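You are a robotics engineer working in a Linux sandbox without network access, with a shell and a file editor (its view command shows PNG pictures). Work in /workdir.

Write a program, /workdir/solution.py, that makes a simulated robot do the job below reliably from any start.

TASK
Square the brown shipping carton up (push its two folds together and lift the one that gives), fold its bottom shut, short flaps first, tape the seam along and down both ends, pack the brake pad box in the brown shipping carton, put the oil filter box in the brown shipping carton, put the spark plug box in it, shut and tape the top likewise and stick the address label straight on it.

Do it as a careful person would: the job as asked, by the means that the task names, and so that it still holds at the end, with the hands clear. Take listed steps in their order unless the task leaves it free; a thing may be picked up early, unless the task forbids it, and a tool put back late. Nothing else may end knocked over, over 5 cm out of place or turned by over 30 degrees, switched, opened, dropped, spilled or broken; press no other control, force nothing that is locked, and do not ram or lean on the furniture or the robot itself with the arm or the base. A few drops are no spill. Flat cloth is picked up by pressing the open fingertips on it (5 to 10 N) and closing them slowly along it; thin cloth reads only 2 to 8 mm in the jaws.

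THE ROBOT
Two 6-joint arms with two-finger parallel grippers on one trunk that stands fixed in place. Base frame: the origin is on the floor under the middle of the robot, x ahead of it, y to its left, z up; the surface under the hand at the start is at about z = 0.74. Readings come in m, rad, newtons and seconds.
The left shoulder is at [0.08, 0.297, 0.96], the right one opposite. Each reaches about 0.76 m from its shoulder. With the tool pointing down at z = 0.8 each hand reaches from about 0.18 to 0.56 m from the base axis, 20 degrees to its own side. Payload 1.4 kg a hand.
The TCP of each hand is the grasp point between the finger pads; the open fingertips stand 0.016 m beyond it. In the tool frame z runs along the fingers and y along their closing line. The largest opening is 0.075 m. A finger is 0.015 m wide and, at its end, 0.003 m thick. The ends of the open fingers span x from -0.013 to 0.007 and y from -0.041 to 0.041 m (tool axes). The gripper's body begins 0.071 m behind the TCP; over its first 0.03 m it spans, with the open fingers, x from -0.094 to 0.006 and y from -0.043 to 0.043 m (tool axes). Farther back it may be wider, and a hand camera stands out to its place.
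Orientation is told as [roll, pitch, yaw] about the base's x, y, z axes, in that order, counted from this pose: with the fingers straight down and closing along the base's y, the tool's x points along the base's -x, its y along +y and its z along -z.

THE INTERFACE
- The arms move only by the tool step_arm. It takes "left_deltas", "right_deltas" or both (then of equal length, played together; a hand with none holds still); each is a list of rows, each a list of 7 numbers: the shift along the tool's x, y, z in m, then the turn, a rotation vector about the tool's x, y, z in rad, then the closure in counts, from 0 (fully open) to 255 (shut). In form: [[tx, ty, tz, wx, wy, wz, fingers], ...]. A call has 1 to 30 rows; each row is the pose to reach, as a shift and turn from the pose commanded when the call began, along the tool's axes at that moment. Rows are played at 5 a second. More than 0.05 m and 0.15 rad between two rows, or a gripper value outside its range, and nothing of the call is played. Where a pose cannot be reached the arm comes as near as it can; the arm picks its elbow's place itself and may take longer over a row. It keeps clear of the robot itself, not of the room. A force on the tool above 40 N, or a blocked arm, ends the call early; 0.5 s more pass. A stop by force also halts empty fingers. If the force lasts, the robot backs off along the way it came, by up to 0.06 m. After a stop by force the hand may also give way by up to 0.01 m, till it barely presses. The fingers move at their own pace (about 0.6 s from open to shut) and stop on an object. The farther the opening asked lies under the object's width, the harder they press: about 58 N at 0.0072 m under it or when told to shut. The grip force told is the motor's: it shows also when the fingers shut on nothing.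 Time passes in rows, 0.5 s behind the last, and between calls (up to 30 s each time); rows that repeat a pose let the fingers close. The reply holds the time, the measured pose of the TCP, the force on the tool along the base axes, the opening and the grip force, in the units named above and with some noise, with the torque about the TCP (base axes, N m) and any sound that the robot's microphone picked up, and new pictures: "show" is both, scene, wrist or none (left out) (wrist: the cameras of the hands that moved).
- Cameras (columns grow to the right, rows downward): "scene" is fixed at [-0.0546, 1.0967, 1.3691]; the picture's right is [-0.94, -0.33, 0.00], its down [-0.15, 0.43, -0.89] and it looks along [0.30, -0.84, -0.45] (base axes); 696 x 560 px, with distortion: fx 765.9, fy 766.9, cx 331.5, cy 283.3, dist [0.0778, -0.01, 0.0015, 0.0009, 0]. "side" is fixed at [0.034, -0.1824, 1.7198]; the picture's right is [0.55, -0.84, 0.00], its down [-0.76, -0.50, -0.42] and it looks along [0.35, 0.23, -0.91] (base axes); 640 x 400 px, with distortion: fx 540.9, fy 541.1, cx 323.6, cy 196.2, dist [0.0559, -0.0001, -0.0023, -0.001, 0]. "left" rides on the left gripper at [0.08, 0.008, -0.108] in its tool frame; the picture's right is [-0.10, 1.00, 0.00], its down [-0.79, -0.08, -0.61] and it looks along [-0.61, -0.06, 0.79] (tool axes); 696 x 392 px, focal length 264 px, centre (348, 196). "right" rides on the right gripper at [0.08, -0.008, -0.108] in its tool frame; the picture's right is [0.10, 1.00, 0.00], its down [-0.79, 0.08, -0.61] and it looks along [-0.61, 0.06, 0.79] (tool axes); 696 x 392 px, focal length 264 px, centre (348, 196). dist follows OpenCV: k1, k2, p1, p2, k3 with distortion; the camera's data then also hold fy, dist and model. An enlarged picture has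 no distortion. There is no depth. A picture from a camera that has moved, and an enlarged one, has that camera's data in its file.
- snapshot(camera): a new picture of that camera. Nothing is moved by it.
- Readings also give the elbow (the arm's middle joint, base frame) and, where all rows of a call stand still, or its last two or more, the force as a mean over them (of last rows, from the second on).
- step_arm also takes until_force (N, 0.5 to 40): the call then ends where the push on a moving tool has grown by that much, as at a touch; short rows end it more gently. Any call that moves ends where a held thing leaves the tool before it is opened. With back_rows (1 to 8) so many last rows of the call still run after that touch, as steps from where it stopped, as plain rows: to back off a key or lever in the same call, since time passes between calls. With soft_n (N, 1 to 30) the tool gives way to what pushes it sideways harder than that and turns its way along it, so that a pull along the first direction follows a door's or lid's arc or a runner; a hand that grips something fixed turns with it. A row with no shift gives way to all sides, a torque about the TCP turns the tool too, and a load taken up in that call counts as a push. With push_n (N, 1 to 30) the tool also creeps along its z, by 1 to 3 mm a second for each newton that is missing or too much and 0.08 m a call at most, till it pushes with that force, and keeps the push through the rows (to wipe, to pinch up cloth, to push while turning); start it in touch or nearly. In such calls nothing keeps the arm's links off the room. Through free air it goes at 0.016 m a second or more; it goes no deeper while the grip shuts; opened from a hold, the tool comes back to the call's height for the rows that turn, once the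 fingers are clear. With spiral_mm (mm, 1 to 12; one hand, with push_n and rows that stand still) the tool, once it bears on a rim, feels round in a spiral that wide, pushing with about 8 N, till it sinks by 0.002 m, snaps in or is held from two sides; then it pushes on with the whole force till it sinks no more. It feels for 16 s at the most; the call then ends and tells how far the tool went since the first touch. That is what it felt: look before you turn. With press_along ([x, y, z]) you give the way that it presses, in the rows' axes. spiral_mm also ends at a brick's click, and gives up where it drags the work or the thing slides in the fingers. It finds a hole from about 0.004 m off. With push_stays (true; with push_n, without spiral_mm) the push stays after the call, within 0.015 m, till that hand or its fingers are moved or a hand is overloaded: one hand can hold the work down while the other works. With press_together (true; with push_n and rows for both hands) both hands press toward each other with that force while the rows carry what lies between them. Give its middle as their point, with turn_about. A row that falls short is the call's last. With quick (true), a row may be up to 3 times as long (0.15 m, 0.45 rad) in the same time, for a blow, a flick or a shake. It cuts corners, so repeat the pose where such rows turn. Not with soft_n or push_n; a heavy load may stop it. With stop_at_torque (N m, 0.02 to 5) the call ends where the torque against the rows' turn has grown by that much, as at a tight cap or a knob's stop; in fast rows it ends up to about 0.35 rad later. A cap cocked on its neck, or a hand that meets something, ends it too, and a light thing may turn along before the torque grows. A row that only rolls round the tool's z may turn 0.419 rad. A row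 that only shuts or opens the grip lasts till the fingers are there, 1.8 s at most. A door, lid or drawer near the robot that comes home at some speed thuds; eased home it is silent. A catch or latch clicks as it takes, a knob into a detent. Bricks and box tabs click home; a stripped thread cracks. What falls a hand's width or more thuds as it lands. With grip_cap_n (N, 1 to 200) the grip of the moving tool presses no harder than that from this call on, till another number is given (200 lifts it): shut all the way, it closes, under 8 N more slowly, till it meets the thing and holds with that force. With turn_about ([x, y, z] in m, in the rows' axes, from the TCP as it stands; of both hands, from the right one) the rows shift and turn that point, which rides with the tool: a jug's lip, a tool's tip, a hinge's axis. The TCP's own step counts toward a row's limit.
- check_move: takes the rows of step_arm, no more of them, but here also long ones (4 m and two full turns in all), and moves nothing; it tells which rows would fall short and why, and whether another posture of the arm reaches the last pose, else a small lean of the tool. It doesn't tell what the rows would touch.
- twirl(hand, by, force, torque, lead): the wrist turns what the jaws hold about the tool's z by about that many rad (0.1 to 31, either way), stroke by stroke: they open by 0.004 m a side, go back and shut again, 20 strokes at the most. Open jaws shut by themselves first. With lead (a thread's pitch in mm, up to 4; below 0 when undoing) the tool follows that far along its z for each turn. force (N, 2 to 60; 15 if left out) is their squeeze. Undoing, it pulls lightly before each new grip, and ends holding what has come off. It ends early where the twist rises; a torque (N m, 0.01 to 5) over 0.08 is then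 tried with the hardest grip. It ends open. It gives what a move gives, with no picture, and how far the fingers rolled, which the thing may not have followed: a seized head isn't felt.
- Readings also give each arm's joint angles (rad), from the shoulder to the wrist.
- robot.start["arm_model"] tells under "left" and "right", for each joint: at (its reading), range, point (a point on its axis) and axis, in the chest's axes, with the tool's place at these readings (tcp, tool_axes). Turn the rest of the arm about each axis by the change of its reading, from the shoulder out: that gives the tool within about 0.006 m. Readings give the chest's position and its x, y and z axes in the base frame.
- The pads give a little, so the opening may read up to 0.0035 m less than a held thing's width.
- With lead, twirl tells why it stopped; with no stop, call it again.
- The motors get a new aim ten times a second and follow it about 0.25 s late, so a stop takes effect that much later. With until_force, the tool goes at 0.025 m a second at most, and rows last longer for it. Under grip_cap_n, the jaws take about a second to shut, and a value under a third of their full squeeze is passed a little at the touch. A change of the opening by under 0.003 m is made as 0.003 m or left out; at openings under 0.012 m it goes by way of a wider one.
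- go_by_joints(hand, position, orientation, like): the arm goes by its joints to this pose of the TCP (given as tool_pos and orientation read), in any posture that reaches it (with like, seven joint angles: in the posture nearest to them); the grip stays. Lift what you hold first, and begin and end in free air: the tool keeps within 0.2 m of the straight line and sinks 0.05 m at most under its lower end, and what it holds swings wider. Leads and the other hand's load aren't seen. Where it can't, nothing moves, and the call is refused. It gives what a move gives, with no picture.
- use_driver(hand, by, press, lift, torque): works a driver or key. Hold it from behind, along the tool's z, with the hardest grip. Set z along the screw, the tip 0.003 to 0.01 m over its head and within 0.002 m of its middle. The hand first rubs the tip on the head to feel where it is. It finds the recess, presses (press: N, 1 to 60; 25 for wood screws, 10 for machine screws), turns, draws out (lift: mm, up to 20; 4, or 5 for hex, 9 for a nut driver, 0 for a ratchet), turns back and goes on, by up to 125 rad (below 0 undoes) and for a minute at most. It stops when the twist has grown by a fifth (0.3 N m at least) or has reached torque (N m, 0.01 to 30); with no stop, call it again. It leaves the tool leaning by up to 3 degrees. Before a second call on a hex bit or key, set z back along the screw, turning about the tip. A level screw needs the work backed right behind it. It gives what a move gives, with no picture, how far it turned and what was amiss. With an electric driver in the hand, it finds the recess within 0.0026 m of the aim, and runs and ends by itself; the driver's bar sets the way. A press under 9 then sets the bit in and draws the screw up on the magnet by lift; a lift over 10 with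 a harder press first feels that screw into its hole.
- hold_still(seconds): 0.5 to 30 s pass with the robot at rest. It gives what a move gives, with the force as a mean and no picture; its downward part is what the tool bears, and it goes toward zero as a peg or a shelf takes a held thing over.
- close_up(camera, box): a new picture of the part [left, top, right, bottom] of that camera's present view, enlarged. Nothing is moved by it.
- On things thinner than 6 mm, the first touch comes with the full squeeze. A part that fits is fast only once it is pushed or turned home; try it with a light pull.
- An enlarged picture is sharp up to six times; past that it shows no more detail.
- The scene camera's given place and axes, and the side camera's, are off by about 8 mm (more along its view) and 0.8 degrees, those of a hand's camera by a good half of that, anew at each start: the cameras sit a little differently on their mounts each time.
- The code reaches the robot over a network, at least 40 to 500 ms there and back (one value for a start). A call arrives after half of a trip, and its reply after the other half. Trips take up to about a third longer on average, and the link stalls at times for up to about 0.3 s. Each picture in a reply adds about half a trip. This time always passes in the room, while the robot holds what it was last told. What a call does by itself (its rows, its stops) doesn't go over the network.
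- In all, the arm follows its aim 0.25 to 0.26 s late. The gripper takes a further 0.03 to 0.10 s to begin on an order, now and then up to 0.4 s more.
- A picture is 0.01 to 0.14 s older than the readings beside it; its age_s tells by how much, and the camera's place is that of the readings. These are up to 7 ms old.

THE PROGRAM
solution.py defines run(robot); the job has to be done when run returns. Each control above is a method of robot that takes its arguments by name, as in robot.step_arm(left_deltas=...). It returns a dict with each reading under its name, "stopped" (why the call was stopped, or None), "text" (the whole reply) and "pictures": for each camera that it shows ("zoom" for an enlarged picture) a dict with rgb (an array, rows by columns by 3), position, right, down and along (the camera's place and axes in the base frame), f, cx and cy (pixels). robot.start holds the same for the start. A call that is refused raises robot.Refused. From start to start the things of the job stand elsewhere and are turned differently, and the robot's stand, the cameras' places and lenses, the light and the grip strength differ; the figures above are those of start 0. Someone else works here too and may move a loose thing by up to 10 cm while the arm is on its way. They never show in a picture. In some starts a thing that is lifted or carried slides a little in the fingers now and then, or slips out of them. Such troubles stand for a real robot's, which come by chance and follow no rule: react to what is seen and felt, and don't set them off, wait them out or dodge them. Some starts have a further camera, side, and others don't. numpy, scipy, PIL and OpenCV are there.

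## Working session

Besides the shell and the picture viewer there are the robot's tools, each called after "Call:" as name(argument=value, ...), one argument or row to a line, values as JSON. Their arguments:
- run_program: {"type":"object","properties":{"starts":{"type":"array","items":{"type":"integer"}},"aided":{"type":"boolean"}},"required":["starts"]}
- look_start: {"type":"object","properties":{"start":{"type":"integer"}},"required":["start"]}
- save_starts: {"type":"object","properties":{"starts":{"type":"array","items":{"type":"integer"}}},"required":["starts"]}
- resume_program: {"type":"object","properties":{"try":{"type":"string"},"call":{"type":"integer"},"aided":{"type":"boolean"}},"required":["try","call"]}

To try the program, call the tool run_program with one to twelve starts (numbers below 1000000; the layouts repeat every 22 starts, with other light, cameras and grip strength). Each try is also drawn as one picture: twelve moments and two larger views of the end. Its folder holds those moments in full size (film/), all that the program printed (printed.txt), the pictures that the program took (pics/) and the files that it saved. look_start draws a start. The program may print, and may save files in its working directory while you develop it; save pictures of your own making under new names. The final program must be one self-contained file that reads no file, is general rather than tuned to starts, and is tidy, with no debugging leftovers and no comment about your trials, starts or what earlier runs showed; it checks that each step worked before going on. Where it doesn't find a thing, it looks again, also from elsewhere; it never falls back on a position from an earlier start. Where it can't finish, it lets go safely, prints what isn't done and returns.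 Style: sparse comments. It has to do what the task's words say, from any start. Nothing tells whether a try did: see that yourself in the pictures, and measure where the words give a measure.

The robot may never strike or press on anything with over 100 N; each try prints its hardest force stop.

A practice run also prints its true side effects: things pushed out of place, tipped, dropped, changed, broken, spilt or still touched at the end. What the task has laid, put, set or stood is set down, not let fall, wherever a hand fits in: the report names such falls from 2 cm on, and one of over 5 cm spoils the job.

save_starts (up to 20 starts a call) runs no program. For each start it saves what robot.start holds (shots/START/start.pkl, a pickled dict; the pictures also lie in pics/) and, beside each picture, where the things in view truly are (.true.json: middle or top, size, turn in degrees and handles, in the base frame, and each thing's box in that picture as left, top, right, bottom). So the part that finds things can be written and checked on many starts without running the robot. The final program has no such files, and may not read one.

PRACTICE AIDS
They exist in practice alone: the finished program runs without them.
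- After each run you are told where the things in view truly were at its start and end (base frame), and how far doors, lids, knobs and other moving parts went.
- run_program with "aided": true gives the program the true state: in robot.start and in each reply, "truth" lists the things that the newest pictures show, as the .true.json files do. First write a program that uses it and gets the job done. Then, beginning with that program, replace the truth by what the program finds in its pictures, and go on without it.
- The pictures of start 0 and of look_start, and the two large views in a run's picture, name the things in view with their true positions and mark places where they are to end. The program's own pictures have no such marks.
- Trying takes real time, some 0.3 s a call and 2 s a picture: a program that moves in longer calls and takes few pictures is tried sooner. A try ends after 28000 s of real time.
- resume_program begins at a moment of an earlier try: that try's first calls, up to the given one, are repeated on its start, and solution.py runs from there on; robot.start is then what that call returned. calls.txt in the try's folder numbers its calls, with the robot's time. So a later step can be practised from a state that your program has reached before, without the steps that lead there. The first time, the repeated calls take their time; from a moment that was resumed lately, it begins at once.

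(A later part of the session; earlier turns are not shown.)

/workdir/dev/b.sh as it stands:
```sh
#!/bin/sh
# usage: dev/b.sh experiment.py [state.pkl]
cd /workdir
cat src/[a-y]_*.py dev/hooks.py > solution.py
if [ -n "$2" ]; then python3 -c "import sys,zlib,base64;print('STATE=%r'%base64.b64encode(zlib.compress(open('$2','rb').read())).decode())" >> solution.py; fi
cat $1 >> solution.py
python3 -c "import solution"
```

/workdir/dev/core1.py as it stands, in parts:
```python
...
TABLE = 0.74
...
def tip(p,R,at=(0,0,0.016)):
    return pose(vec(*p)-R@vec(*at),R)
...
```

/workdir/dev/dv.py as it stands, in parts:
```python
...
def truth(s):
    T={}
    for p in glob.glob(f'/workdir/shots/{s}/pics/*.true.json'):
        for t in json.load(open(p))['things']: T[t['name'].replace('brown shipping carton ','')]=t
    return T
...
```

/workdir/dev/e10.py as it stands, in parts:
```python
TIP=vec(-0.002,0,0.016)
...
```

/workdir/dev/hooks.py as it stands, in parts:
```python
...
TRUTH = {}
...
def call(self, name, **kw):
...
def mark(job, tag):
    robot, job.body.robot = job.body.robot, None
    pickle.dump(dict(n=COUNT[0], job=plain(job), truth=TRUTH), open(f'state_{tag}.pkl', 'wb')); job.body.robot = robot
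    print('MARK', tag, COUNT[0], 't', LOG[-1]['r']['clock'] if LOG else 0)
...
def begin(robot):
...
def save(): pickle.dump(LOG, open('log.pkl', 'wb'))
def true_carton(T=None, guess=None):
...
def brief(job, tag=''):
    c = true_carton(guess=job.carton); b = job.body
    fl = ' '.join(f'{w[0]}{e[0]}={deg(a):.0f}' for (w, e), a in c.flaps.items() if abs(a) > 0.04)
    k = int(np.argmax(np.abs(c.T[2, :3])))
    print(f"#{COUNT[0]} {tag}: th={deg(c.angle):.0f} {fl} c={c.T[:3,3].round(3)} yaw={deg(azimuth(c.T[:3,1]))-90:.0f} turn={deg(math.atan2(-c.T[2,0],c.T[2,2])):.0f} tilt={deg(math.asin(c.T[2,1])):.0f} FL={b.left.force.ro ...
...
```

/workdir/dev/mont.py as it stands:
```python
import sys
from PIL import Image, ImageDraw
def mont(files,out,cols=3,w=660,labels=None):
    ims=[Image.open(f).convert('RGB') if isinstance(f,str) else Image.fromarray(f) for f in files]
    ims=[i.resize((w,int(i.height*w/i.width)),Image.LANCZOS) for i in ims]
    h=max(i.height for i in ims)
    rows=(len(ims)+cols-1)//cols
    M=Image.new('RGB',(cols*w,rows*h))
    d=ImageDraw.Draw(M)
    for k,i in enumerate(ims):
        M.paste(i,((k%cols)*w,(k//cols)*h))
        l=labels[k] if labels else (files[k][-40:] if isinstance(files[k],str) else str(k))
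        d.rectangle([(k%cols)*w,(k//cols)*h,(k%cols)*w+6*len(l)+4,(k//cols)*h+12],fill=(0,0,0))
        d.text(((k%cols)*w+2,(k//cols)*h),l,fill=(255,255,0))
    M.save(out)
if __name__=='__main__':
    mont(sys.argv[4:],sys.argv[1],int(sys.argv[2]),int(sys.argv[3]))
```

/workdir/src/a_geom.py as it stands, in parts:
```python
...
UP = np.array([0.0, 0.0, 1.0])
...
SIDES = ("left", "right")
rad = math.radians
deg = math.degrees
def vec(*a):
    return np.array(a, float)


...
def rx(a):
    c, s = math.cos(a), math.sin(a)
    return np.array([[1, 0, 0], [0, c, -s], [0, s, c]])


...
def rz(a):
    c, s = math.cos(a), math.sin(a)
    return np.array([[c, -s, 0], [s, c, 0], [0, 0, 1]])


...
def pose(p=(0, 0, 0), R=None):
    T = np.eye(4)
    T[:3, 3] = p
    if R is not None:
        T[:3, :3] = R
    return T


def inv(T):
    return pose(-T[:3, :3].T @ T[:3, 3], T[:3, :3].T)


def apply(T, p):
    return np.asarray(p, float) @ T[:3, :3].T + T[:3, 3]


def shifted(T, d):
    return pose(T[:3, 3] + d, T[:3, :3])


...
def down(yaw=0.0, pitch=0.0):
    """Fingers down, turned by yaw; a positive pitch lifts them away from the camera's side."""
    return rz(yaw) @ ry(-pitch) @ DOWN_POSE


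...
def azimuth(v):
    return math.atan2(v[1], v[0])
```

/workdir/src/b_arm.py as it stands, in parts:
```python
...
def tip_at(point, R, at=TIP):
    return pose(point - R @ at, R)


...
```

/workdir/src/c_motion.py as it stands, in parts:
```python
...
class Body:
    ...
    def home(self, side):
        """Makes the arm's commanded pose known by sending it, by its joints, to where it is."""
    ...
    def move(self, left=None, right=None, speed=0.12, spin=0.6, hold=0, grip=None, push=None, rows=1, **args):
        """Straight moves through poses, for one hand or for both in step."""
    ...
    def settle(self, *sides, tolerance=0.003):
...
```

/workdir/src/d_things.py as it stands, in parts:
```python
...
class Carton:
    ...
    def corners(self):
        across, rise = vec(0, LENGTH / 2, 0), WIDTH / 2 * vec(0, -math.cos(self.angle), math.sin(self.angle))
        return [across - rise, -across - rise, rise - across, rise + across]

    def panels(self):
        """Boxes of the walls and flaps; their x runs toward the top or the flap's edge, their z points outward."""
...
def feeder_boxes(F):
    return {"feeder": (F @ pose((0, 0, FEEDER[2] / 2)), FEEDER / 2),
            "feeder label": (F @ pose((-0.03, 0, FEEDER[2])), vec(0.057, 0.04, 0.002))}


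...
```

View /workdir/start0/pics/000_scene.png

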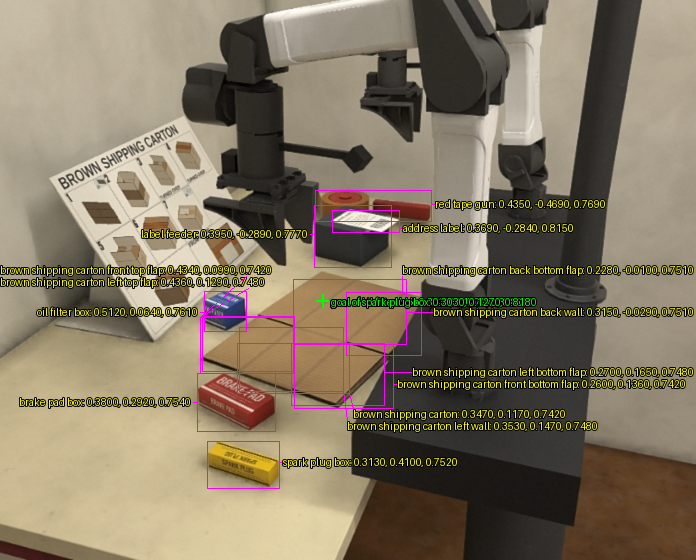

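```bash
cd /workdir/dev; python3 -c "
from dv import *
for s in (13,):
    for k,t in truth(s).items(): print(k,{a:b for a,b in t.items() if a not in('name','box')})
" | cut -c1-420; python3 mont.py /tmp/m.png 2 640 ../shots/13/pics/000_scene.png ../shots/13/pics/000_side.png ../shots/13/pics/000_left.png ../shots/13/pics/000_right.png; cat g6.py
```

```text
brown shipping carton {'centre': [0.36, -0.004, 0.742], 'size': [0.21, 0.101, 0.004], 'yaw': -79.0, 'tilt': 0, 'foot_top_z': [0.74, 0.743]}
brake pad box {'centre': [0.609, 0.14, 0.754], 'size': [0.1, 0.052, 0.028], 'yaw': 154.0, 'tilt': 0, 'foot_top_z': [0.74, 0.768]}
inside {'top': [0.316, -0.013, 0.818], 'size': [0.198, 0.138], 'yaw': -79.0}
oil filter box {'centre': [0.461, 0.182, 0.761], 'size': [0.05, 0.05, 0.042], 'yaw': 164.0, 'tilt': 0, 'foot_top_z': [0.74, 0.782]}
spark plug box {'centre': [0.383, 0.281, 0.752], 'size': [0.088, 0.025, 0.025], 'yaw': 52.0, 'tilt': 0, 'foot_top_z': [0.74, 0.765]}
address label {'centre': [0.421, -0.406, 0.815], 'size': [0.076, 0.114, 0.0], 'yaw': -84.0, 'tilt': 0, 'foot_top_z': [0.814, 0.816]}
back bottom flap {'centre': [0.3, -0.168, 0.751], 'handles': [[0.277, -0.207, 0.751]], 'moves': 'turns', 'axis': [0.19, -0.98, 0.0], 'pivot': [0.338, -0.161, 0.751], 'now': 0.0, 'shut_open': [90.0, 0.0]}
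back wall {'centre': [0.387, -0.152, 0.751], 'moves': 'turns', 'axis': [-0.98, -0.19, 0.0], 'pivot': [0.407, -0.255, 0.749], 'now': 178.0, 'shut_open': [90.0, 0.0]}
right bottom flap {'centre': [0.31, -0.197, 0.744], 'handles': [[0.276, -0.179, 0.744]], 'moves': 'turns', 'axis': [-0.19, 0.98, -0.03], 'pivot': [0.347, -0.19, 0.744], 'now': -0.0, 'shut_open': [90.0, 0.0]}
right wall {'centre': [0.393, -0.181, 0.744], 'moves': 'turns', 'axis': [-0.98, -0.19, 0.0], 'pivot': [0.379, -0.108, 0.743], 'now': 2.0, 'shut_open': [90.0, 0.0]}
front bottom flap {'centre': [0.272, -0.021, 0.742], 'handles': [[0.237, 0.007, 0.742]], 'moves': 'turns', 'axis': [-0.19, 0.98, 0.0], 'pivot': [0.31, -0.014, 0.742], 'now': 0.0, 'shut_open': [90.0, 0.0]}
left bottom flap {'centre': [0.271, 0.009, 0.748], 'handles': [[0.246, -0.02, 0.749]], 'moves': 'turns', 'axis': [0.19, -0.98, 0.03], 'pivot': [0.308, 0.017, 0.748], 'now': 0.0, 'shut_open': [90.0, 0.0]}
left wall {'centre': [0.354, 0.025, 0.748], 'moves': 'turns', 'axis': [-0.98, -0.19, 0.0], 'pivot': [0.368, -0.048, 0.749], 'now': 2.0, 'shut_open': [90.0, 0.0]}
back top flap {'centre': [0.475, -0.135, 0.751], 'handles': [[0.504, -0.13, 0.751]], 'moves': 'turns', 'axis': [-0.19, 0.98, 0.0], 'pivot': [0.437, -0.142, 0.751], 'now': 0.0, 'shut_open': [90.0, 0.0]}
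left top flap {'centre': [0.437, 0.041, 0.748], 'handles': [[0.467, 0.047, 0.748]], 'moves': 'turns', 'axis': [-0.19, 0.98, -0.03], 'pivot': [0.4, 0.034, 0.748], 'now': 0.0, 'shut_open': [90.0, 0.0]}
right top flap {'centre': [0.477, -0.165, 0.744], 'handles': [[0.506, -0.16, 0.744]], 'moves': 'turns', 'axis': [0.19, -0.98, 0.03], 'pivot': [0.439, -0.173, 0.744], 'now': -0.0, 'shut_open': [90.0, 0.0]}
from dv import *
ims=[]
for s in range(22):
    d=start(s);best=None
    for c in ('scene','side'):
        p=d['pictures'].get(c)
        if p is not None and (best is None or p['along'][2]<best['along'][2]): best=p
    im=ortho(best,x=(0.1,0.85),y=(-0.65,0.6),res=0.003);T=truth(s)
    def px(P): return np.round(np.stack([(0.6-P[:,1])/0.003,(0.85-P[:,0])/0.003],-1)).astype(np.int32)
    for k,t in T.items():
        if k in('brake pad box','oil filter box','spark plug box','label feeder','red tape gun'):
            F=pose(t['centre'],rz(rad(t['yaw'])));a,b=t['size'][0]/2,t['size'][1]/2
            cv2.polylines(im,[px(apply(F,[[a,b,0],[a,-b,0],[-a,-b,0],[-a,b,0]]))],True,(0,255,0))
    F=flat_frame(T)
    cv2.polylines(im,[px(apply(F,[[.127,.105,0],[.127,-.255,0],[-.127,-.255,0],[-.127,.105,0]]))],True,(255,0,255))
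    for x in (0.155,0.4,0.55): cv2.polylines(im,[px(vec([x,-.65],[x,.6]))],False,(0,255,255))
    cv2.polylines(im,[px(vec([.1,0],[.85,0]))],False,(0,255,255))
    cv2.putText(im,str(s),(5,245),0,0.8,(255,255,0),2)
    ims.append(im)
mont(ims,'tmp/a.png',4,417)
```

View /tmp/m.png

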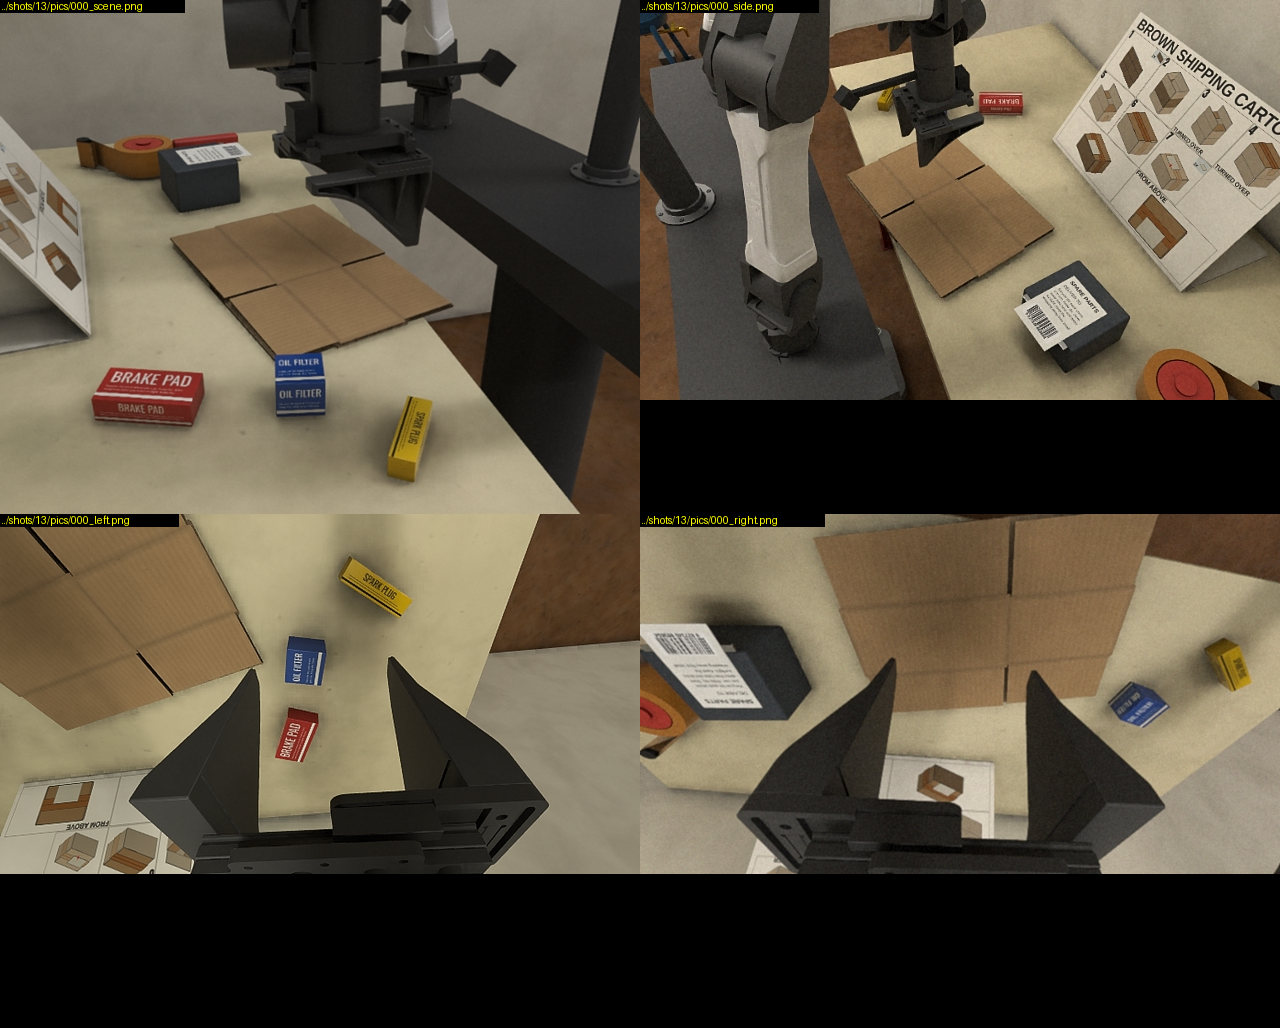

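```bash
cd /workdir/dev; mkdir -p tmp; python3 g6.py; ls -la tmp/a.png
```

```text
-rw-r--r-- 1 agent agent 2818271 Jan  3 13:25 tmp/a.png
```

View /workdir/dev/tmp/a.png

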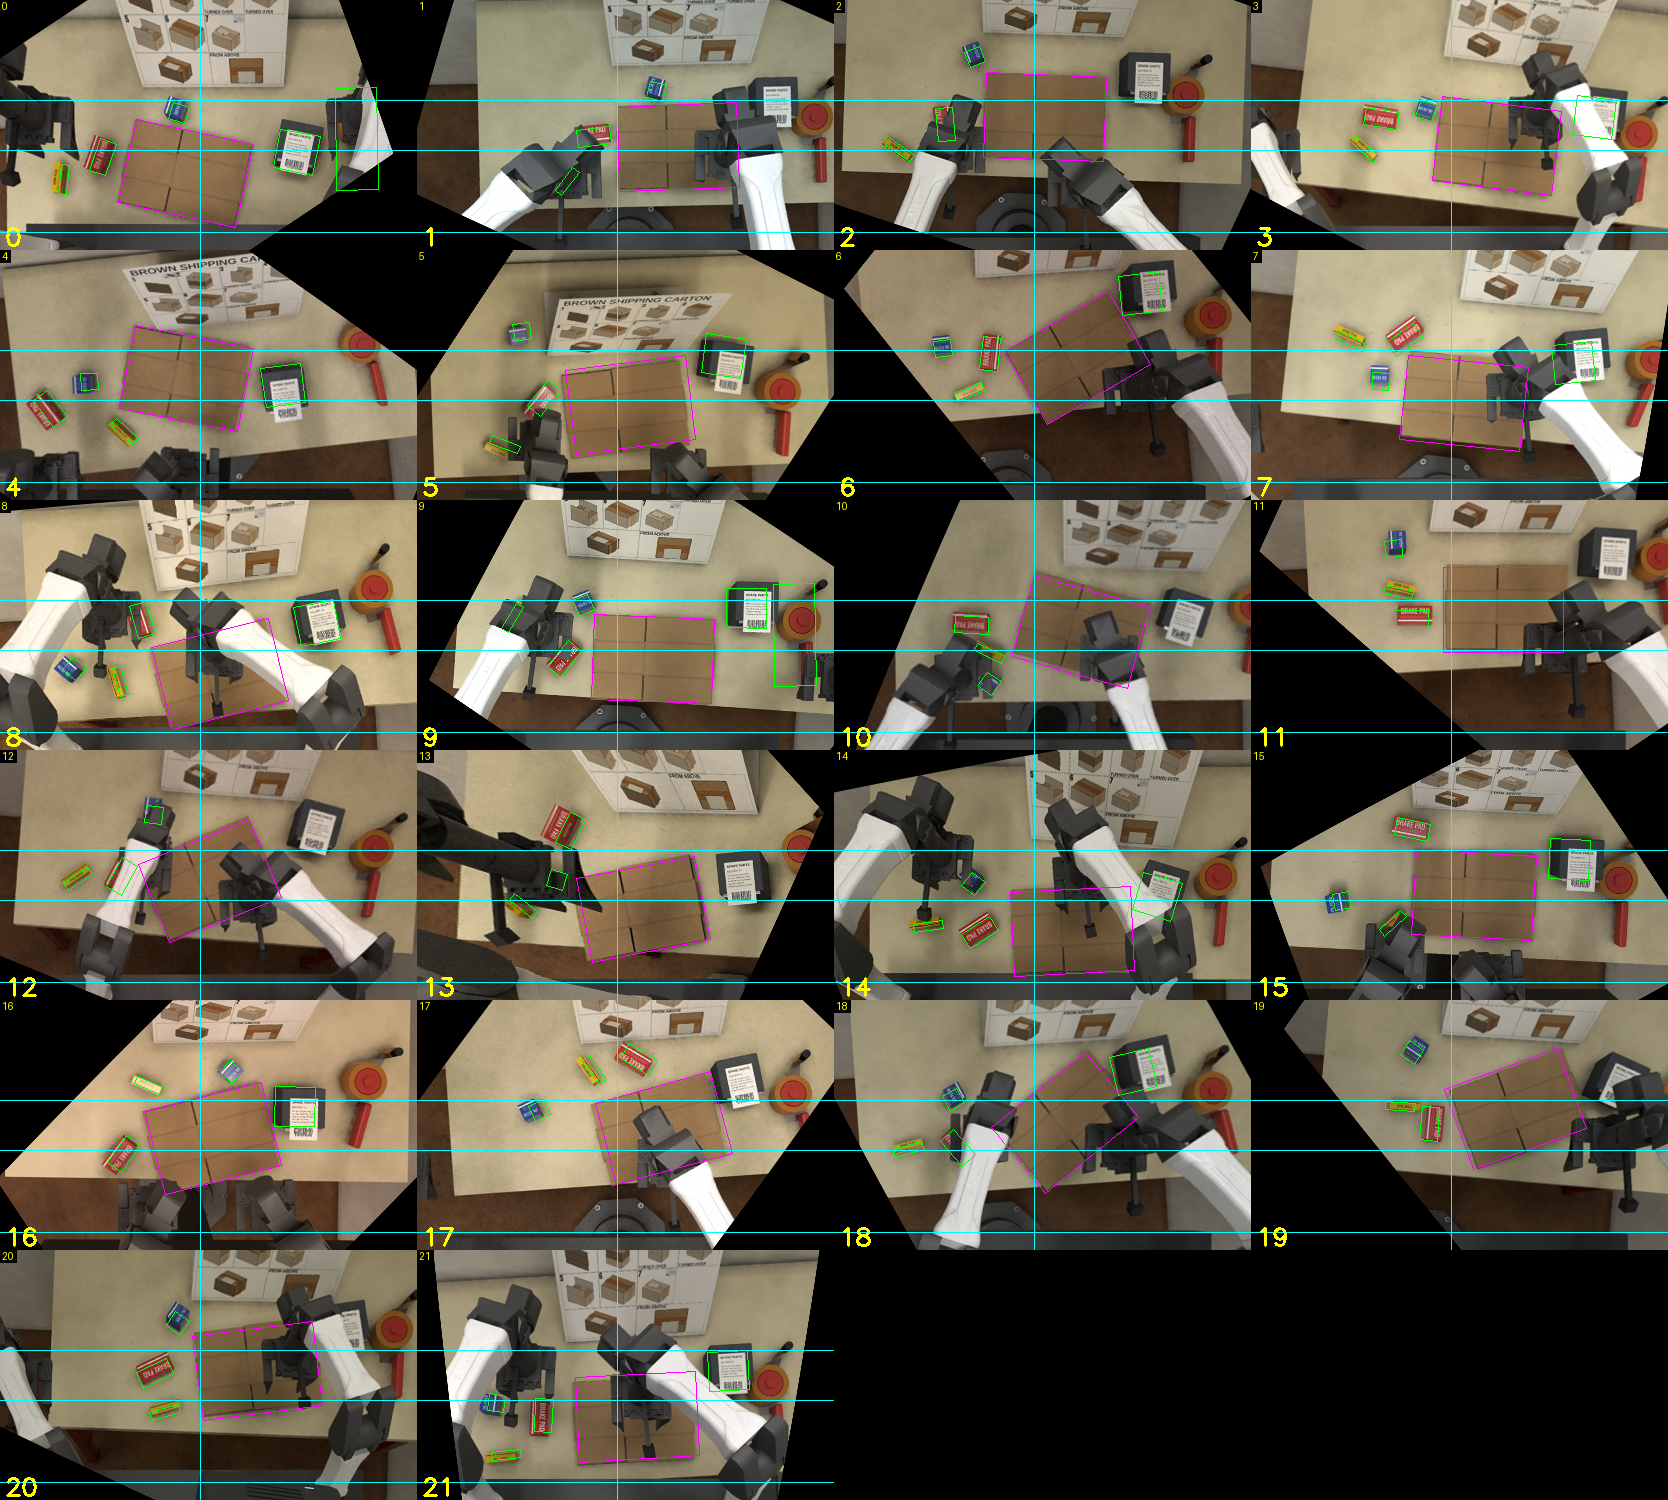

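```bash
cd /workdir; sed -n '/^def run/,$p' runs/008_start21/solution.py; cat runs/008_start21/printed.txt | cut -c1-220 | tail -40; cat runs/015_start2/printed.txt | cut -c1-220
```

```text
def run(robot):
    b=Bot(robot)
    b.move(left=shifted(b.cmd['left'],vec(-0.01,0.03,0.01)),speed=0.01)
    b.state('left off')
    b.move(left=shifted(b.cmd['left'],vec(-0.03,0.05,0.1)),right=shifted(b.cmd['right'],vec(-0.03,-0.1,0.03)),speed=0.01)
    b.state('free')
    b.call('hold_still',seconds=20)
    b.state('20s')
    b.jump('left',pose((0.27,0.28,0.92),down(0,0.3)))
    b.jump('right',pose((0.27,-0.28,0.92),down(0,0.3)))
    b.state('clear')
    C=b.carton()
    RL=rx(rad(-10))@down(rad(-15),rad(0))
    # pin on top of the wall's lower right corner is not possible: press on the back wall above the right wall instead
    for c in ('scene','side'): b.call('close_up',camera=c,box={'scene':[200,150,520,410],'side':[200,100,520,300]}[c])
    b.save()
#3 left off: bb=0 bt=0 bw=102 fb=1 lb=1 lt=0 lw=78 rb=-0 rt=-0 rw=78 c=[0.364, 0.044, 0.742] yaw=-85.0 tilt=0 FL=[ 2.3 -0.6 -4.4] FR=[ 3.5  2.9 -1.5]
#6 free: bb=0 bt=0 bw=102 fb=1 lb=1 lt=0 lw=78 rb=-0 rt=-0 rw=78 c=[0.364, 0.044, 0.742] yaw=-85.0 tilt=0 FL=[ 3.1 -1.9 -2.9] FR=[ 3.2  1.8 -0.6]
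#9 20s: bb=0 bt=0 bw=102 fb=1 lb=1 lt=0 lw=78 rb=-0 rt=-0 rw=78 c=[0.364, 0.044, 0.742] yaw=-85.0 tilt=0 FL=[ 2.8 -1.6 -3.5] FR=[ 3.6  2.  -1.4]
#13 clear: bb=0 bw=102 lb=1 lt=0 lw=78 rb=-0 rt=-0 rw=78 c=[0.364, 0.044, 0.742] yaw=-85.0 tilt=0 FL=[-0.5  0.3 -1. ] FR=[-0.6  0.7 -1.1]
variant 35 5 0.002 table [array([-0.0158,  0.1224,  0.0071]), array([-0.0203, -0.2764,  0.0091])]
[array([-0.0159,  0.1221,  0.0073]), array([-0.0216, -0.2471,  0.0113])]
#14 P6 lift0: lw=2 c=[0.506, 0.057, 0.742] yaw=-94.0 tilt=0 FL=[-6  8 12] FR=[ 0 -4  0]
#15 P12 lift0: lw=2 c=[0.51, 0.056, 0.742] yaw=-95.0 tilt=0 FL=[-4 10  9] FR=[-3 -9  5]
#16 P12 lift0.015: lw=2 c=[0.51, 0.056, 0.745] yaw=-95.0 tilt=2 FL=[-4 11  8] FR=[-2 -9 -4]
#17 P20 lift0.015: lw=2 c=[0.511, 0.056, 0.745] yaw=-95.0 tilt=2 FL=[ 0 16  6] FR=[ -2 -16  -2]
#18 P28 lift0.015: lw=7 c=[0.511, 0.056, 0.742] yaw=-96.0 tilt=0 FL=[-1 22  7] FR=[ -2 -23  -1]
[array([-0.0096,  0.1124,  0.0097]), array([-0.0265, -0.2249,  0.0297])]
#20 released: lw=2 c=[0.495, 0.067, 0.747] yaw=-96.0 tilt=2 FL=[-1 -1 -4] FR=[-2  2  9]
variant 35 35 0.005 table [array([-0.015 ,  0.1187,  0.0071]), array([-0.0168, -0.2728,  0.0116])]
[array([-0.0145,  0.1181,  0.0076]), array([-0.019, -0.246,  0.017])]
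#32 P6 lift0: lw=2 c=[0.494, 0.076, 0.742] yaw=-101.0 tilt=0 FL=[-2  4  9] FR=[-1 -4  0]
#33 P12 lift0: lw=2 c=[0.494, 0.076, 0.742] yaw=-101.0 tilt=0 FL=[-2  8  8] FR=[ 0 -8 -1]
#34 P12 lift0.015: lw=2 c=[0.495, 0.076, 0.747] yaw=-101.0 tilt=3 FL=[-2  8  8] FR=[ 1 -9 -4]
#35 P20 lift0.015: lw=9 c=[0.494, 0.076, 0.742] yaw=-101.0 tilt=0 FL=[-1 15  8] FR=[  0 -14  -3]
[array([-0.0162,  0.1123,  0.0083]), array([-0.0198, -0.2376,  0.0377])]
#37 released: lw=2 c=[0.484, 0.088, 0.749] yaw=-102.0 tilt=3 FL=[ 0 -1 -4] FR=[0 2 3]
variant 25 14 0.002 table [array([-0.0193,  0.1208,  0.006 ]), array([-0.0233, -0.2765,  0.007 ])]
  stop 51 stopped in row 2 (right hand): the force on the tool passed its limit at 41 N (the readings are from after the
[array([-0.0173,  0.1195,  0.008 ]), array([-0.0222, -0.2697,  0.0131])]
#52 P6 lift0: lw=2 c=[0.483, 0.102, 0.742] yaw=-103.0 tilt=0 FL=[1 6 4] FR=[ -6 -12  10]
#53 P12 lift0: lw=2 c=[0.484, 0.102, 0.742] yaw=-103.0 tilt=0 FL=[ 0 10  5] FR=[ -6 -17  10]
#54 P12 lift0.015: lw=4 c=[0.484, 0.102, 0.742] yaw=-103.0 tilt=0 FL=[ 0 11  3] FR=[ -2 -13  -4]
#55 P20 lift0.015: lw=6 c=[0.484, 0.102, 0.742] yaw=-103.0 tilt=0 FL=[ 5 16  4] FR=[ -4 -20  -4]
#56 P28 lift0.015: lw=7 c=[0.485, 0.103, 0.742] yaw=-103.0 tilt=0 FL=[ 6 23  4] FR=[ -5 -26  -2]
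[array([-0.024 ,  0.1123,  0.0085]), array([ 0.0099, -0.2242,  0.0353])]
#58 released: lw=2 c=[0.485, 0.114, 0.763] yaw=-108.0 tilt=6 FL=[ 0 -2 -4] FR=[3 4 0]
  stop 63 stopped in row 7 (right hand): the force on the tool passed its limit at 40 N (the readings are from after the
variant 35 35 0.002 table [array([-0.0145,  0.1155,  0.0324]), array([-0.0221, -0.2768,  0.0155])]
[array([-0.0151,  0.1161,  0.0322]), array([-0.0185, -0.243 ,  0.0157])]
#73 P6 lift0: lw=2 c=[0.485, 0.12, 0.758] yaw=-112.0 tilt=7 FL=[ 5  6 10] FR=[ 1 -3 -1]
#74 P12 lift0: lw=2 c=[0.485, 0.119, 0.758] yaw=-112.0 tilt=7 FL=[ 5 10  8] FR=[-1 -9 -2]
#75 P12 lift0.015: lw=2 c=[0.485, 0.12, 0.761] yaw=-112.0 tilt=9 FL=[4 9 6] FR=[-1 -8 -5]
#76 P20 lift0.015: lw=2 c=[0.485, 0.12, 0.761] yaw=-112.0 tilt=9 FL=[ 6 15  7] FR=[ -4 -15  -5]
#77 P28 lift0.015: lw=2 c=[0.485, 0.12, 0.761] yaw=-112.0 tilt=9 FL=[ 4 20  7] FR=[ -3 -22  -6]
[array([-0.0176,  0.1053,  0.0291]), array([-0.0202, -0.2353,  0.0403])]
#79 released: lw=2 c=[0.482, 0.119, 0.759] yaw=-113.0 tilt=9 FL=[-5 -3  8] FR=[-4  1 10]
```

View /workdir/runs/008_start21/film.png

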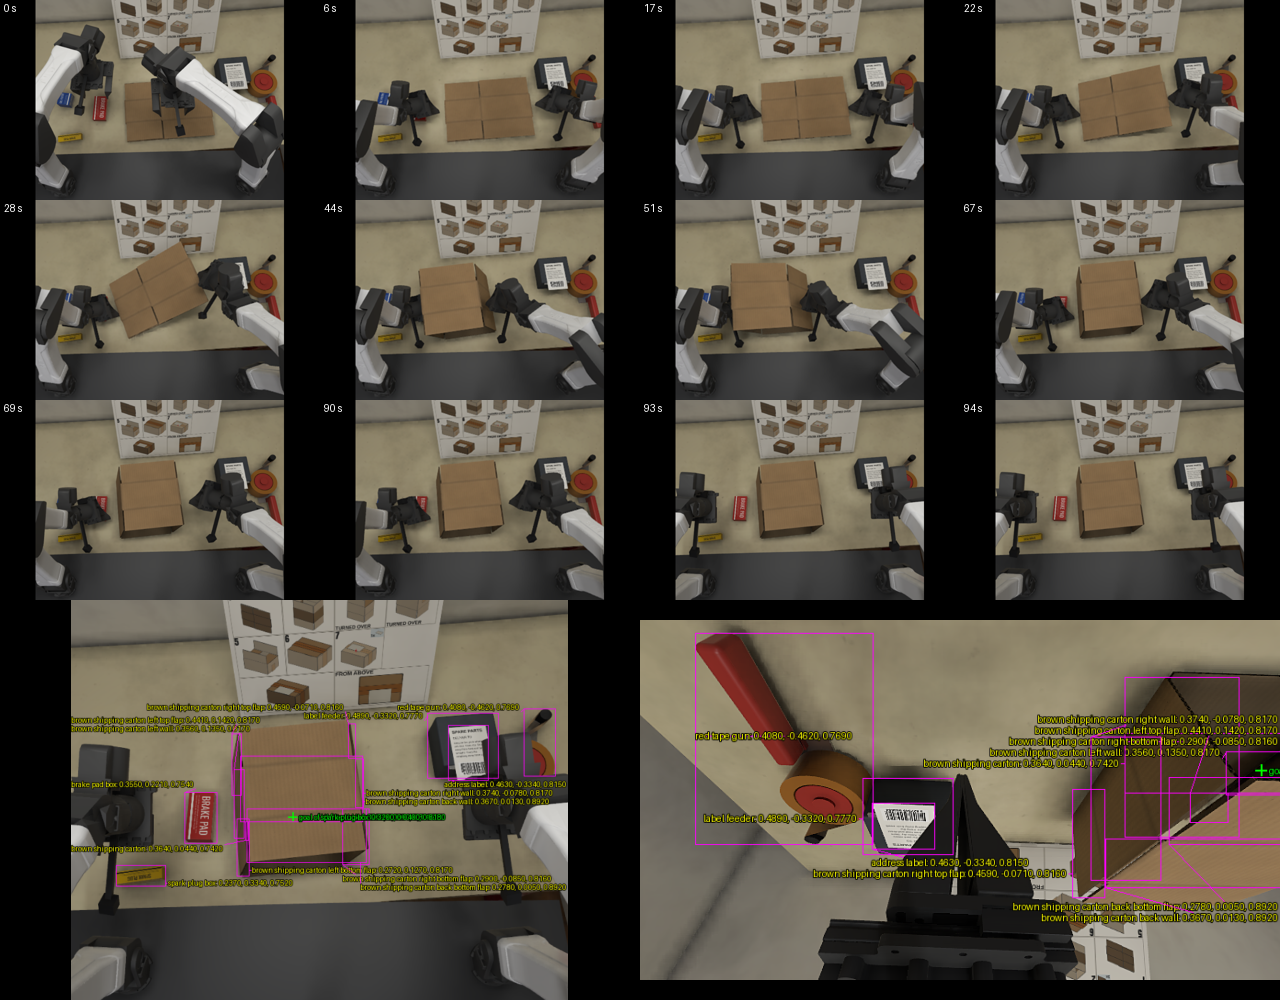

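```bash
cd /workdir; cat runs/007_start21/printed.txt | cut -c1-200 | tail -22; sed -n '/^def run/,$p' runs/007_start21/solution.py | tail -32
```

```text
[-0.0066  0.001   0.0027] [-0.0064  0.0039  0.0041]
#12 t=0 down: bb=0 bt=0 bw=178 fb=0 ft=0 lb=0 lt=0 lw=2 c=[0.348, 0.028, 0.742] yaw=-87.0 tilt=0 FL=[-5.9  7.6 12.3] FR=[-8.9 -2.5 14. ]
#15 t=0 push: bb=0 bt=0 bw=178 fb=-0 ft=-0 lb=0 lt=0 lw=2 c=[0.348, 0.021, 0.742] yaw=-87.0 tilt=0 FL=[0.3 0.  1.2] FR=[-1.1  1.1  1.7]
#18 t=0 arc10: bb=0 bt=0 bw=178 fb=0 ft=0 lb=0 lt=0 lw=2 c=[0.349, 0.031, 0.743] yaw=-87.0 tilt=1 FL=[-1.5  0.2  1.4] FR=[ 0.3 -2.3 -4.6]
#21 t=0 arc25: bb=0 bt=0 bw=178 fb=0 ft=0 lb=0 lt=0 lw=2 c=[0.351, 0.033, 0.752] yaw=-86.0 tilt=6 FL=[-0.5 -0.6  1.9] FR=[ 2.1 -4.  -3.7]
#24 t=0 arc50: bb=0 bt=0 bw=178 fb=0 ft=0 lb=0 lt=0 lw=2 c=[0.355, 0.039, 0.766] yaw=-84.0 tilt=13 FL=[-0.4  4.   5.1] FR=[ 1.5 -9.8 -2.1]
#27 t=0 arc90: bb=0 bw=178 fb=0 ft=-0 lb=0 lt=0 lw=2 rb=-0 rt=-0 rw=2 c=[0.377, 0.059, 0.79] yaw=-71.0 tilt=27 FL=[-0.5  6.3  4.2] FR=[  6.3 -20.2   7.4]
#29 t=0 over90: bb=0 bw=178 fb=0 ft=-0 lb=0 lt=0 lw=2 rb=-0 rt=-0 rw=2 c=[0.377, 0.059, 0.79] yaw=-71.0 tilt=27 FL=[-0.1  6.6  3.3] FR=[  5.7 -19.5   7.8]
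#31 t=0 back: bb=0 bt=0 bw=178 fb=0 ft=0 lb=0 lt=0 lw=2 c=[0.355, 0.04, 0.764] yaw=-85.0 tilt=11 FL=[-0.7  5.4  3.7] FR=[-0.1 -3.8  4.1]
#33 t=0 over105: bb=0 bw=82 fb=1 ft=0 lb=-0 lt=0 lw=98 rb=-0 rt=-0 rw=98 c=[0.353, 0.036, 0.744] yaw=-87.0 tilt=1 FL=[-0.7  5.3  5.6] FR=[-2.9 -5.6  1.9]
#35 t=0 back: bb=0 bw=130 fb=1 ft=0 lb=-0 lt=0 lw=50 rb=-0 rt=-0 rw=50 c=[0.356, 0.036, 0.742] yaw=-85.0 tilt=0 FL=[-1.   4.8  3.9] FR=[ 0.  -0.4  2.7]
#37 t=0 over120: bb=0 bw=67 fb=1 ft=0 lb=-0 lt=0 lw=113 rb=-0 rt=-0 rw=113 c=[0.364, 0.032, 0.745] yaw=-83.0 tilt=2 FL=[-0.2  7.9  3. ] FR=[ -6.1 -13.6  10.6]
#39 t=0 back: bb=0 bw=117 fb=1 ft=0 lb=-0 lt=0 lw=63 rb=-0 rt=-0 rw=63 c=[0.361, 0.038, 0.742] yaw=-84.0 tilt=0 FL=[-0.2  6.6  5. ] FR=[ 4.1  2.  -2.3]
#41 t=0 over135: bb=0 bw=45 fb=1 ft=0 lb=1 lt=0 lw=135 rb=-0 rt=-0 rw=135 c=[0.375, 0.036, 0.761] yaw=-85.0 tilt=11 FL=[ 0.5 12.2  2.4] FR=[ -3.3 -14.1  10.4]
#43 t=0 back: bb=0 bw=99 fb=1 ft=0 lb=1 lt=0 lw=81 rb=-0 rt=-0 rw=81 c=[0.366, 0.044, 0.751] yaw=-86.0 tilt=5 FL=[-0.8  0.9  2.5] FR=[ 4.4  2.5 -1.1]
#46 t=0 later: bb=0 bw=99 fb=1 ft=0 lb=1 lt=0 lw=81 rb=-0 rt=-0 rw=81 c=[0.365, 0.044, 0.751] yaw=-86.0 tilt=5 FL=[-0.3  0.3  3.5] FR=[ 3.1  1.6 -0.2]
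def run(robot):
    b=Bot(robot)
    C=b.carton()
    b.jump('left',pose((0.3,0.3,0.95),down(0,0)))
    b.jump('right',pose((0.3,-0.3,0.95),down(0,0)))
    RL=rx(rad(-40))@down(0,rad(20)); RR=rx(rad(38))@down(0,rad(35))
    L=C@tip((-0.01,0.122,0.0),RL); R=C@tip((-0.01,-0.268,0.002),RR)
    b.reach(left=shifted(L,vec(0,0,0.04)),right=shifted(R,vec(0,0,0.04)),grip={'left':255,'right':255})
    b.reach(left=L,right=R)
    print(b.pose['left'][:3,3]-L[:3,3],b.pose['right'][:3,3]-R[:3,3])
    b.state('down')
    L=C@tip((-0.01,0.09,-0.002),RL)
    b.move(left=L,right=C@tip((-0.01,-0.24,0.0),RR),speed=0.01)
    b.state('push')
    def arc(a): 
        r=0.145
        return C@tip((-0.01,-0.105-r*math.cos(rad(a))+0.01,0.002+r*math.sin(rad(a))-0.008*min(1,a/20)),RR)
    for a0,a1 in ((0,10),(10,25),(25,50),(50,90)):
        b.move(right=[arc(a) for a in np.linspace(a0,a1,6)[1:]],speed=0.01)
        b.state(f'arc{a1}')
    for top in (90,105,120,135):
        b.move(right=[arc(a) for a in np.linspace(90,top,4)],speed=0.01)
        b.state(f'over{top}',cams=('scene',))
        b.move(right=[arc(a) for a in np.linspace(top,top-50,4)],speed=0.02)
        b.state(f'back',cams=('scene',))
    b.call('hold_still',seconds=10)
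    b.state('later')
    b.save()
```

```bash
cd /workdir; cat > src/g_job.py <<'EOF'


# ---------------------------------------------------------------- the job

FORK = 0.036


class Job:
    def __init__(self, robot):
        self.body = Body(robot)
        self.carton = None

    def note_carton(self):
        self.body.boxes.update({"carton " + name: box for name, box in self.carton.panels().items()})

    def floor_frame(self):
        """The frame on the table under the middle of the lying carton's front wall."""
        carton = self.carton
        middle = apply(carton.T, sum(carton.corners()[:2]) / 2)
        return pose((*middle[:2], TABLE), rz(azimuth(carton.T[:3, 1]) - math.pi / 2))

    def fork(self, B, angle, level=0.0):
        """The right hand astride the corner between the right and back walls, when they stand at this angle."""
        roll = np.interp(deg(angle), (0, 90, 150), (25, 35, 15))
        R = rx(rad(roll)) @ down(0, rad(15))
        wall, outward = vec(0, -math.cos(angle), math.sin(angle)), vec(0, -math.sin(angle), -math.cos(angle))
        corner = vec(0, -LENGTH / 2, BOARD + level) + WIDTH * wall
        seated = corner + BOARD * outward - FORK * math.sin(rad(roll)) / max(0.5, math.sin(angle)) * wall
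        hooked = corner + vec(0, 0.002, -0.007)
        share = np.clip((deg(angle) - 30) / 50, 0, 1)
        return B @ tip_at(hooked + share * (seated - hooked), R, TIP - (0, FORK / 2, 0))

    def bend(self, B, level, start, end, along, backstop=False, speed=0.07):
        """Carries the corner along its arc, bearing on the right wall toward its hinge."""
        wall = B[:3, :3] @ vec(0, -math.cos(end), math.sin(end))
        across = B[:3, :3] @ vec(0, math.sin(end), math.cos(end))
        push = {"right": -along * wall + (3.5 * min(1.0, end) if end > start else 0) * across}
        if backstop:
            push["left"] = -0.8 * (push["right"] @ B[:3, 1]) * B[:3, 1] - 2 * UP
        angles = np.linspace(start, end, 2 + int(abs(end - start) / 0.15))[1:]
        return self.body.move(right=[self.fork(B, a, level) for a in angles], push=push, speed=speed)

    def open_carton(self):
        body, B = self.body, self.floor_frame()
        y = B[:3, 1]
        stop = B @ tip_at(vec(0, LENGTH / 2 + 0.014, 0), rx(rad(-28)) @ down(0, rad(15)))
        hook = self.fork(B, rad(2))
        beside = shifted(hook, -0.018 * y - 0.002 * UP)
        body.go(shifted(stop, 0.035 * UP), shifted(beside, 0.035 * UP), grip={"left": SHUT, "right": FORK})
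        body.move(shifted(stop, -0.008 * UP), shifted(beside, -0.008 * UP), speed=0.03, hold=2)
        body.right.push_at = TIP - (0, FORK / 2, 0)
        level = apply(body.right.pose, body.right.push_at)[2] - TABLE
        print('level', level, body.left.tip[2] - TABLE)
        body.move(right=shifted(beside, (level + 0.006) * UP), speed=0.03)
        body.settle("right", tolerance=0.002)
        B = shifted(B, (apply(inv(B), body.left.tip)[1] - 0.003 - LENGTH / 2) * y)
        body.move(right=self.fork(B, rad(2), level + 0.001), speed=0.025)
        self.check('touch')
        self.bend(B, level + 0.001, rad(2), rad(2), 14, True)
        self.check('squeeze')
        angle = rad(2)
        for end, along, speed in ((8, 24, 0.02), (25, 15, 0.04), (60, 12, 0.07), (90, 9, 0.07)):
            self.bend(B, level, angle, rad(end), along, True, speed)
            angle = rad(end)
            self.check(f'arc {end}')
        body.move(left=[shifted(stop, 0.02 * y + 0.02 * UP), shifted(stop, 0.17 * y + 0.16 * UP)], push={"left": np.zeros(3)}, speed=0.2)
        return B, level

    def overbend(self, B, level, to):
        body = self.body
        self.bend(B, level, rad(90), rad(115), 8)
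        self.check('115')
        self.bend(B, level, rad(115), to, 4)
        body.move(right=body.right.aim, hold=2)
        self.check('bent')
        self.bend(B, level, to, rad(90), 2, speed=0.1)
        self.check('back')
        body.move(right=shifted(body.right.aim, 0.04 * UP - 0.02 * B[:3, 1]), push={"right": np.zeros(3)})
        self.check('free')
EOF
cat >> dev/hooks.py <<'EOF'
def check(job, tag):
    brief(job, tag + ' ' + ' '.join(f"{s[0]}e={np.round(1000*(a.pose[:3,3]-a.aim[:3,3])).astype(int)}" for s, a in job.body.arm.items()))
Job.check = check
def true_pose(t, z=None): return pose((*t['centre'][:2], TABLE if z is None else z), rz(rad(t['yaw'])))
def sense(job, *cams):
    for c in cams: job.body.call('snapshot', camera=c)
    job.carton = true_carton(guess=job.carton); job.note_carton()
    B = job.body.boxes
    for n, size in GOODS.items():
        if n in TRUTH: B[n] = (true_pose(TRUTH[n], TRUTH[n]['centre'][2]), size / 2)
    if 'label feeder' in TRUTH: B.update(feeder_boxes(true_pose(TRUTH['label feeder']) @ pose(R=rz(math.pi / 2))))
    elif 'address label' in TRUTH: B.update(feeder_boxes(true_pose(TRUTH['address label']) @ pose(R=rz(math.pi / 2)) @ pose((0.026, 0, 0))))
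EOF
cat > dev/x1.py <<'EOF'
def run(robot):
    job = begin(robot); b = job.body
    try:
        for s in SIDES: b.home(s)
        sense(job, 'scene')
        print([k for k in TRUTH if 'flap' not in k and 'wall' not in k])
        B, level = job.open_carton()
        job.overbend(B, level, rad(140))
        mark(job, 'bent')
    finally: save()
EOF
sh dev/b.sh dev/x1.py
```

```text
(no output)
```

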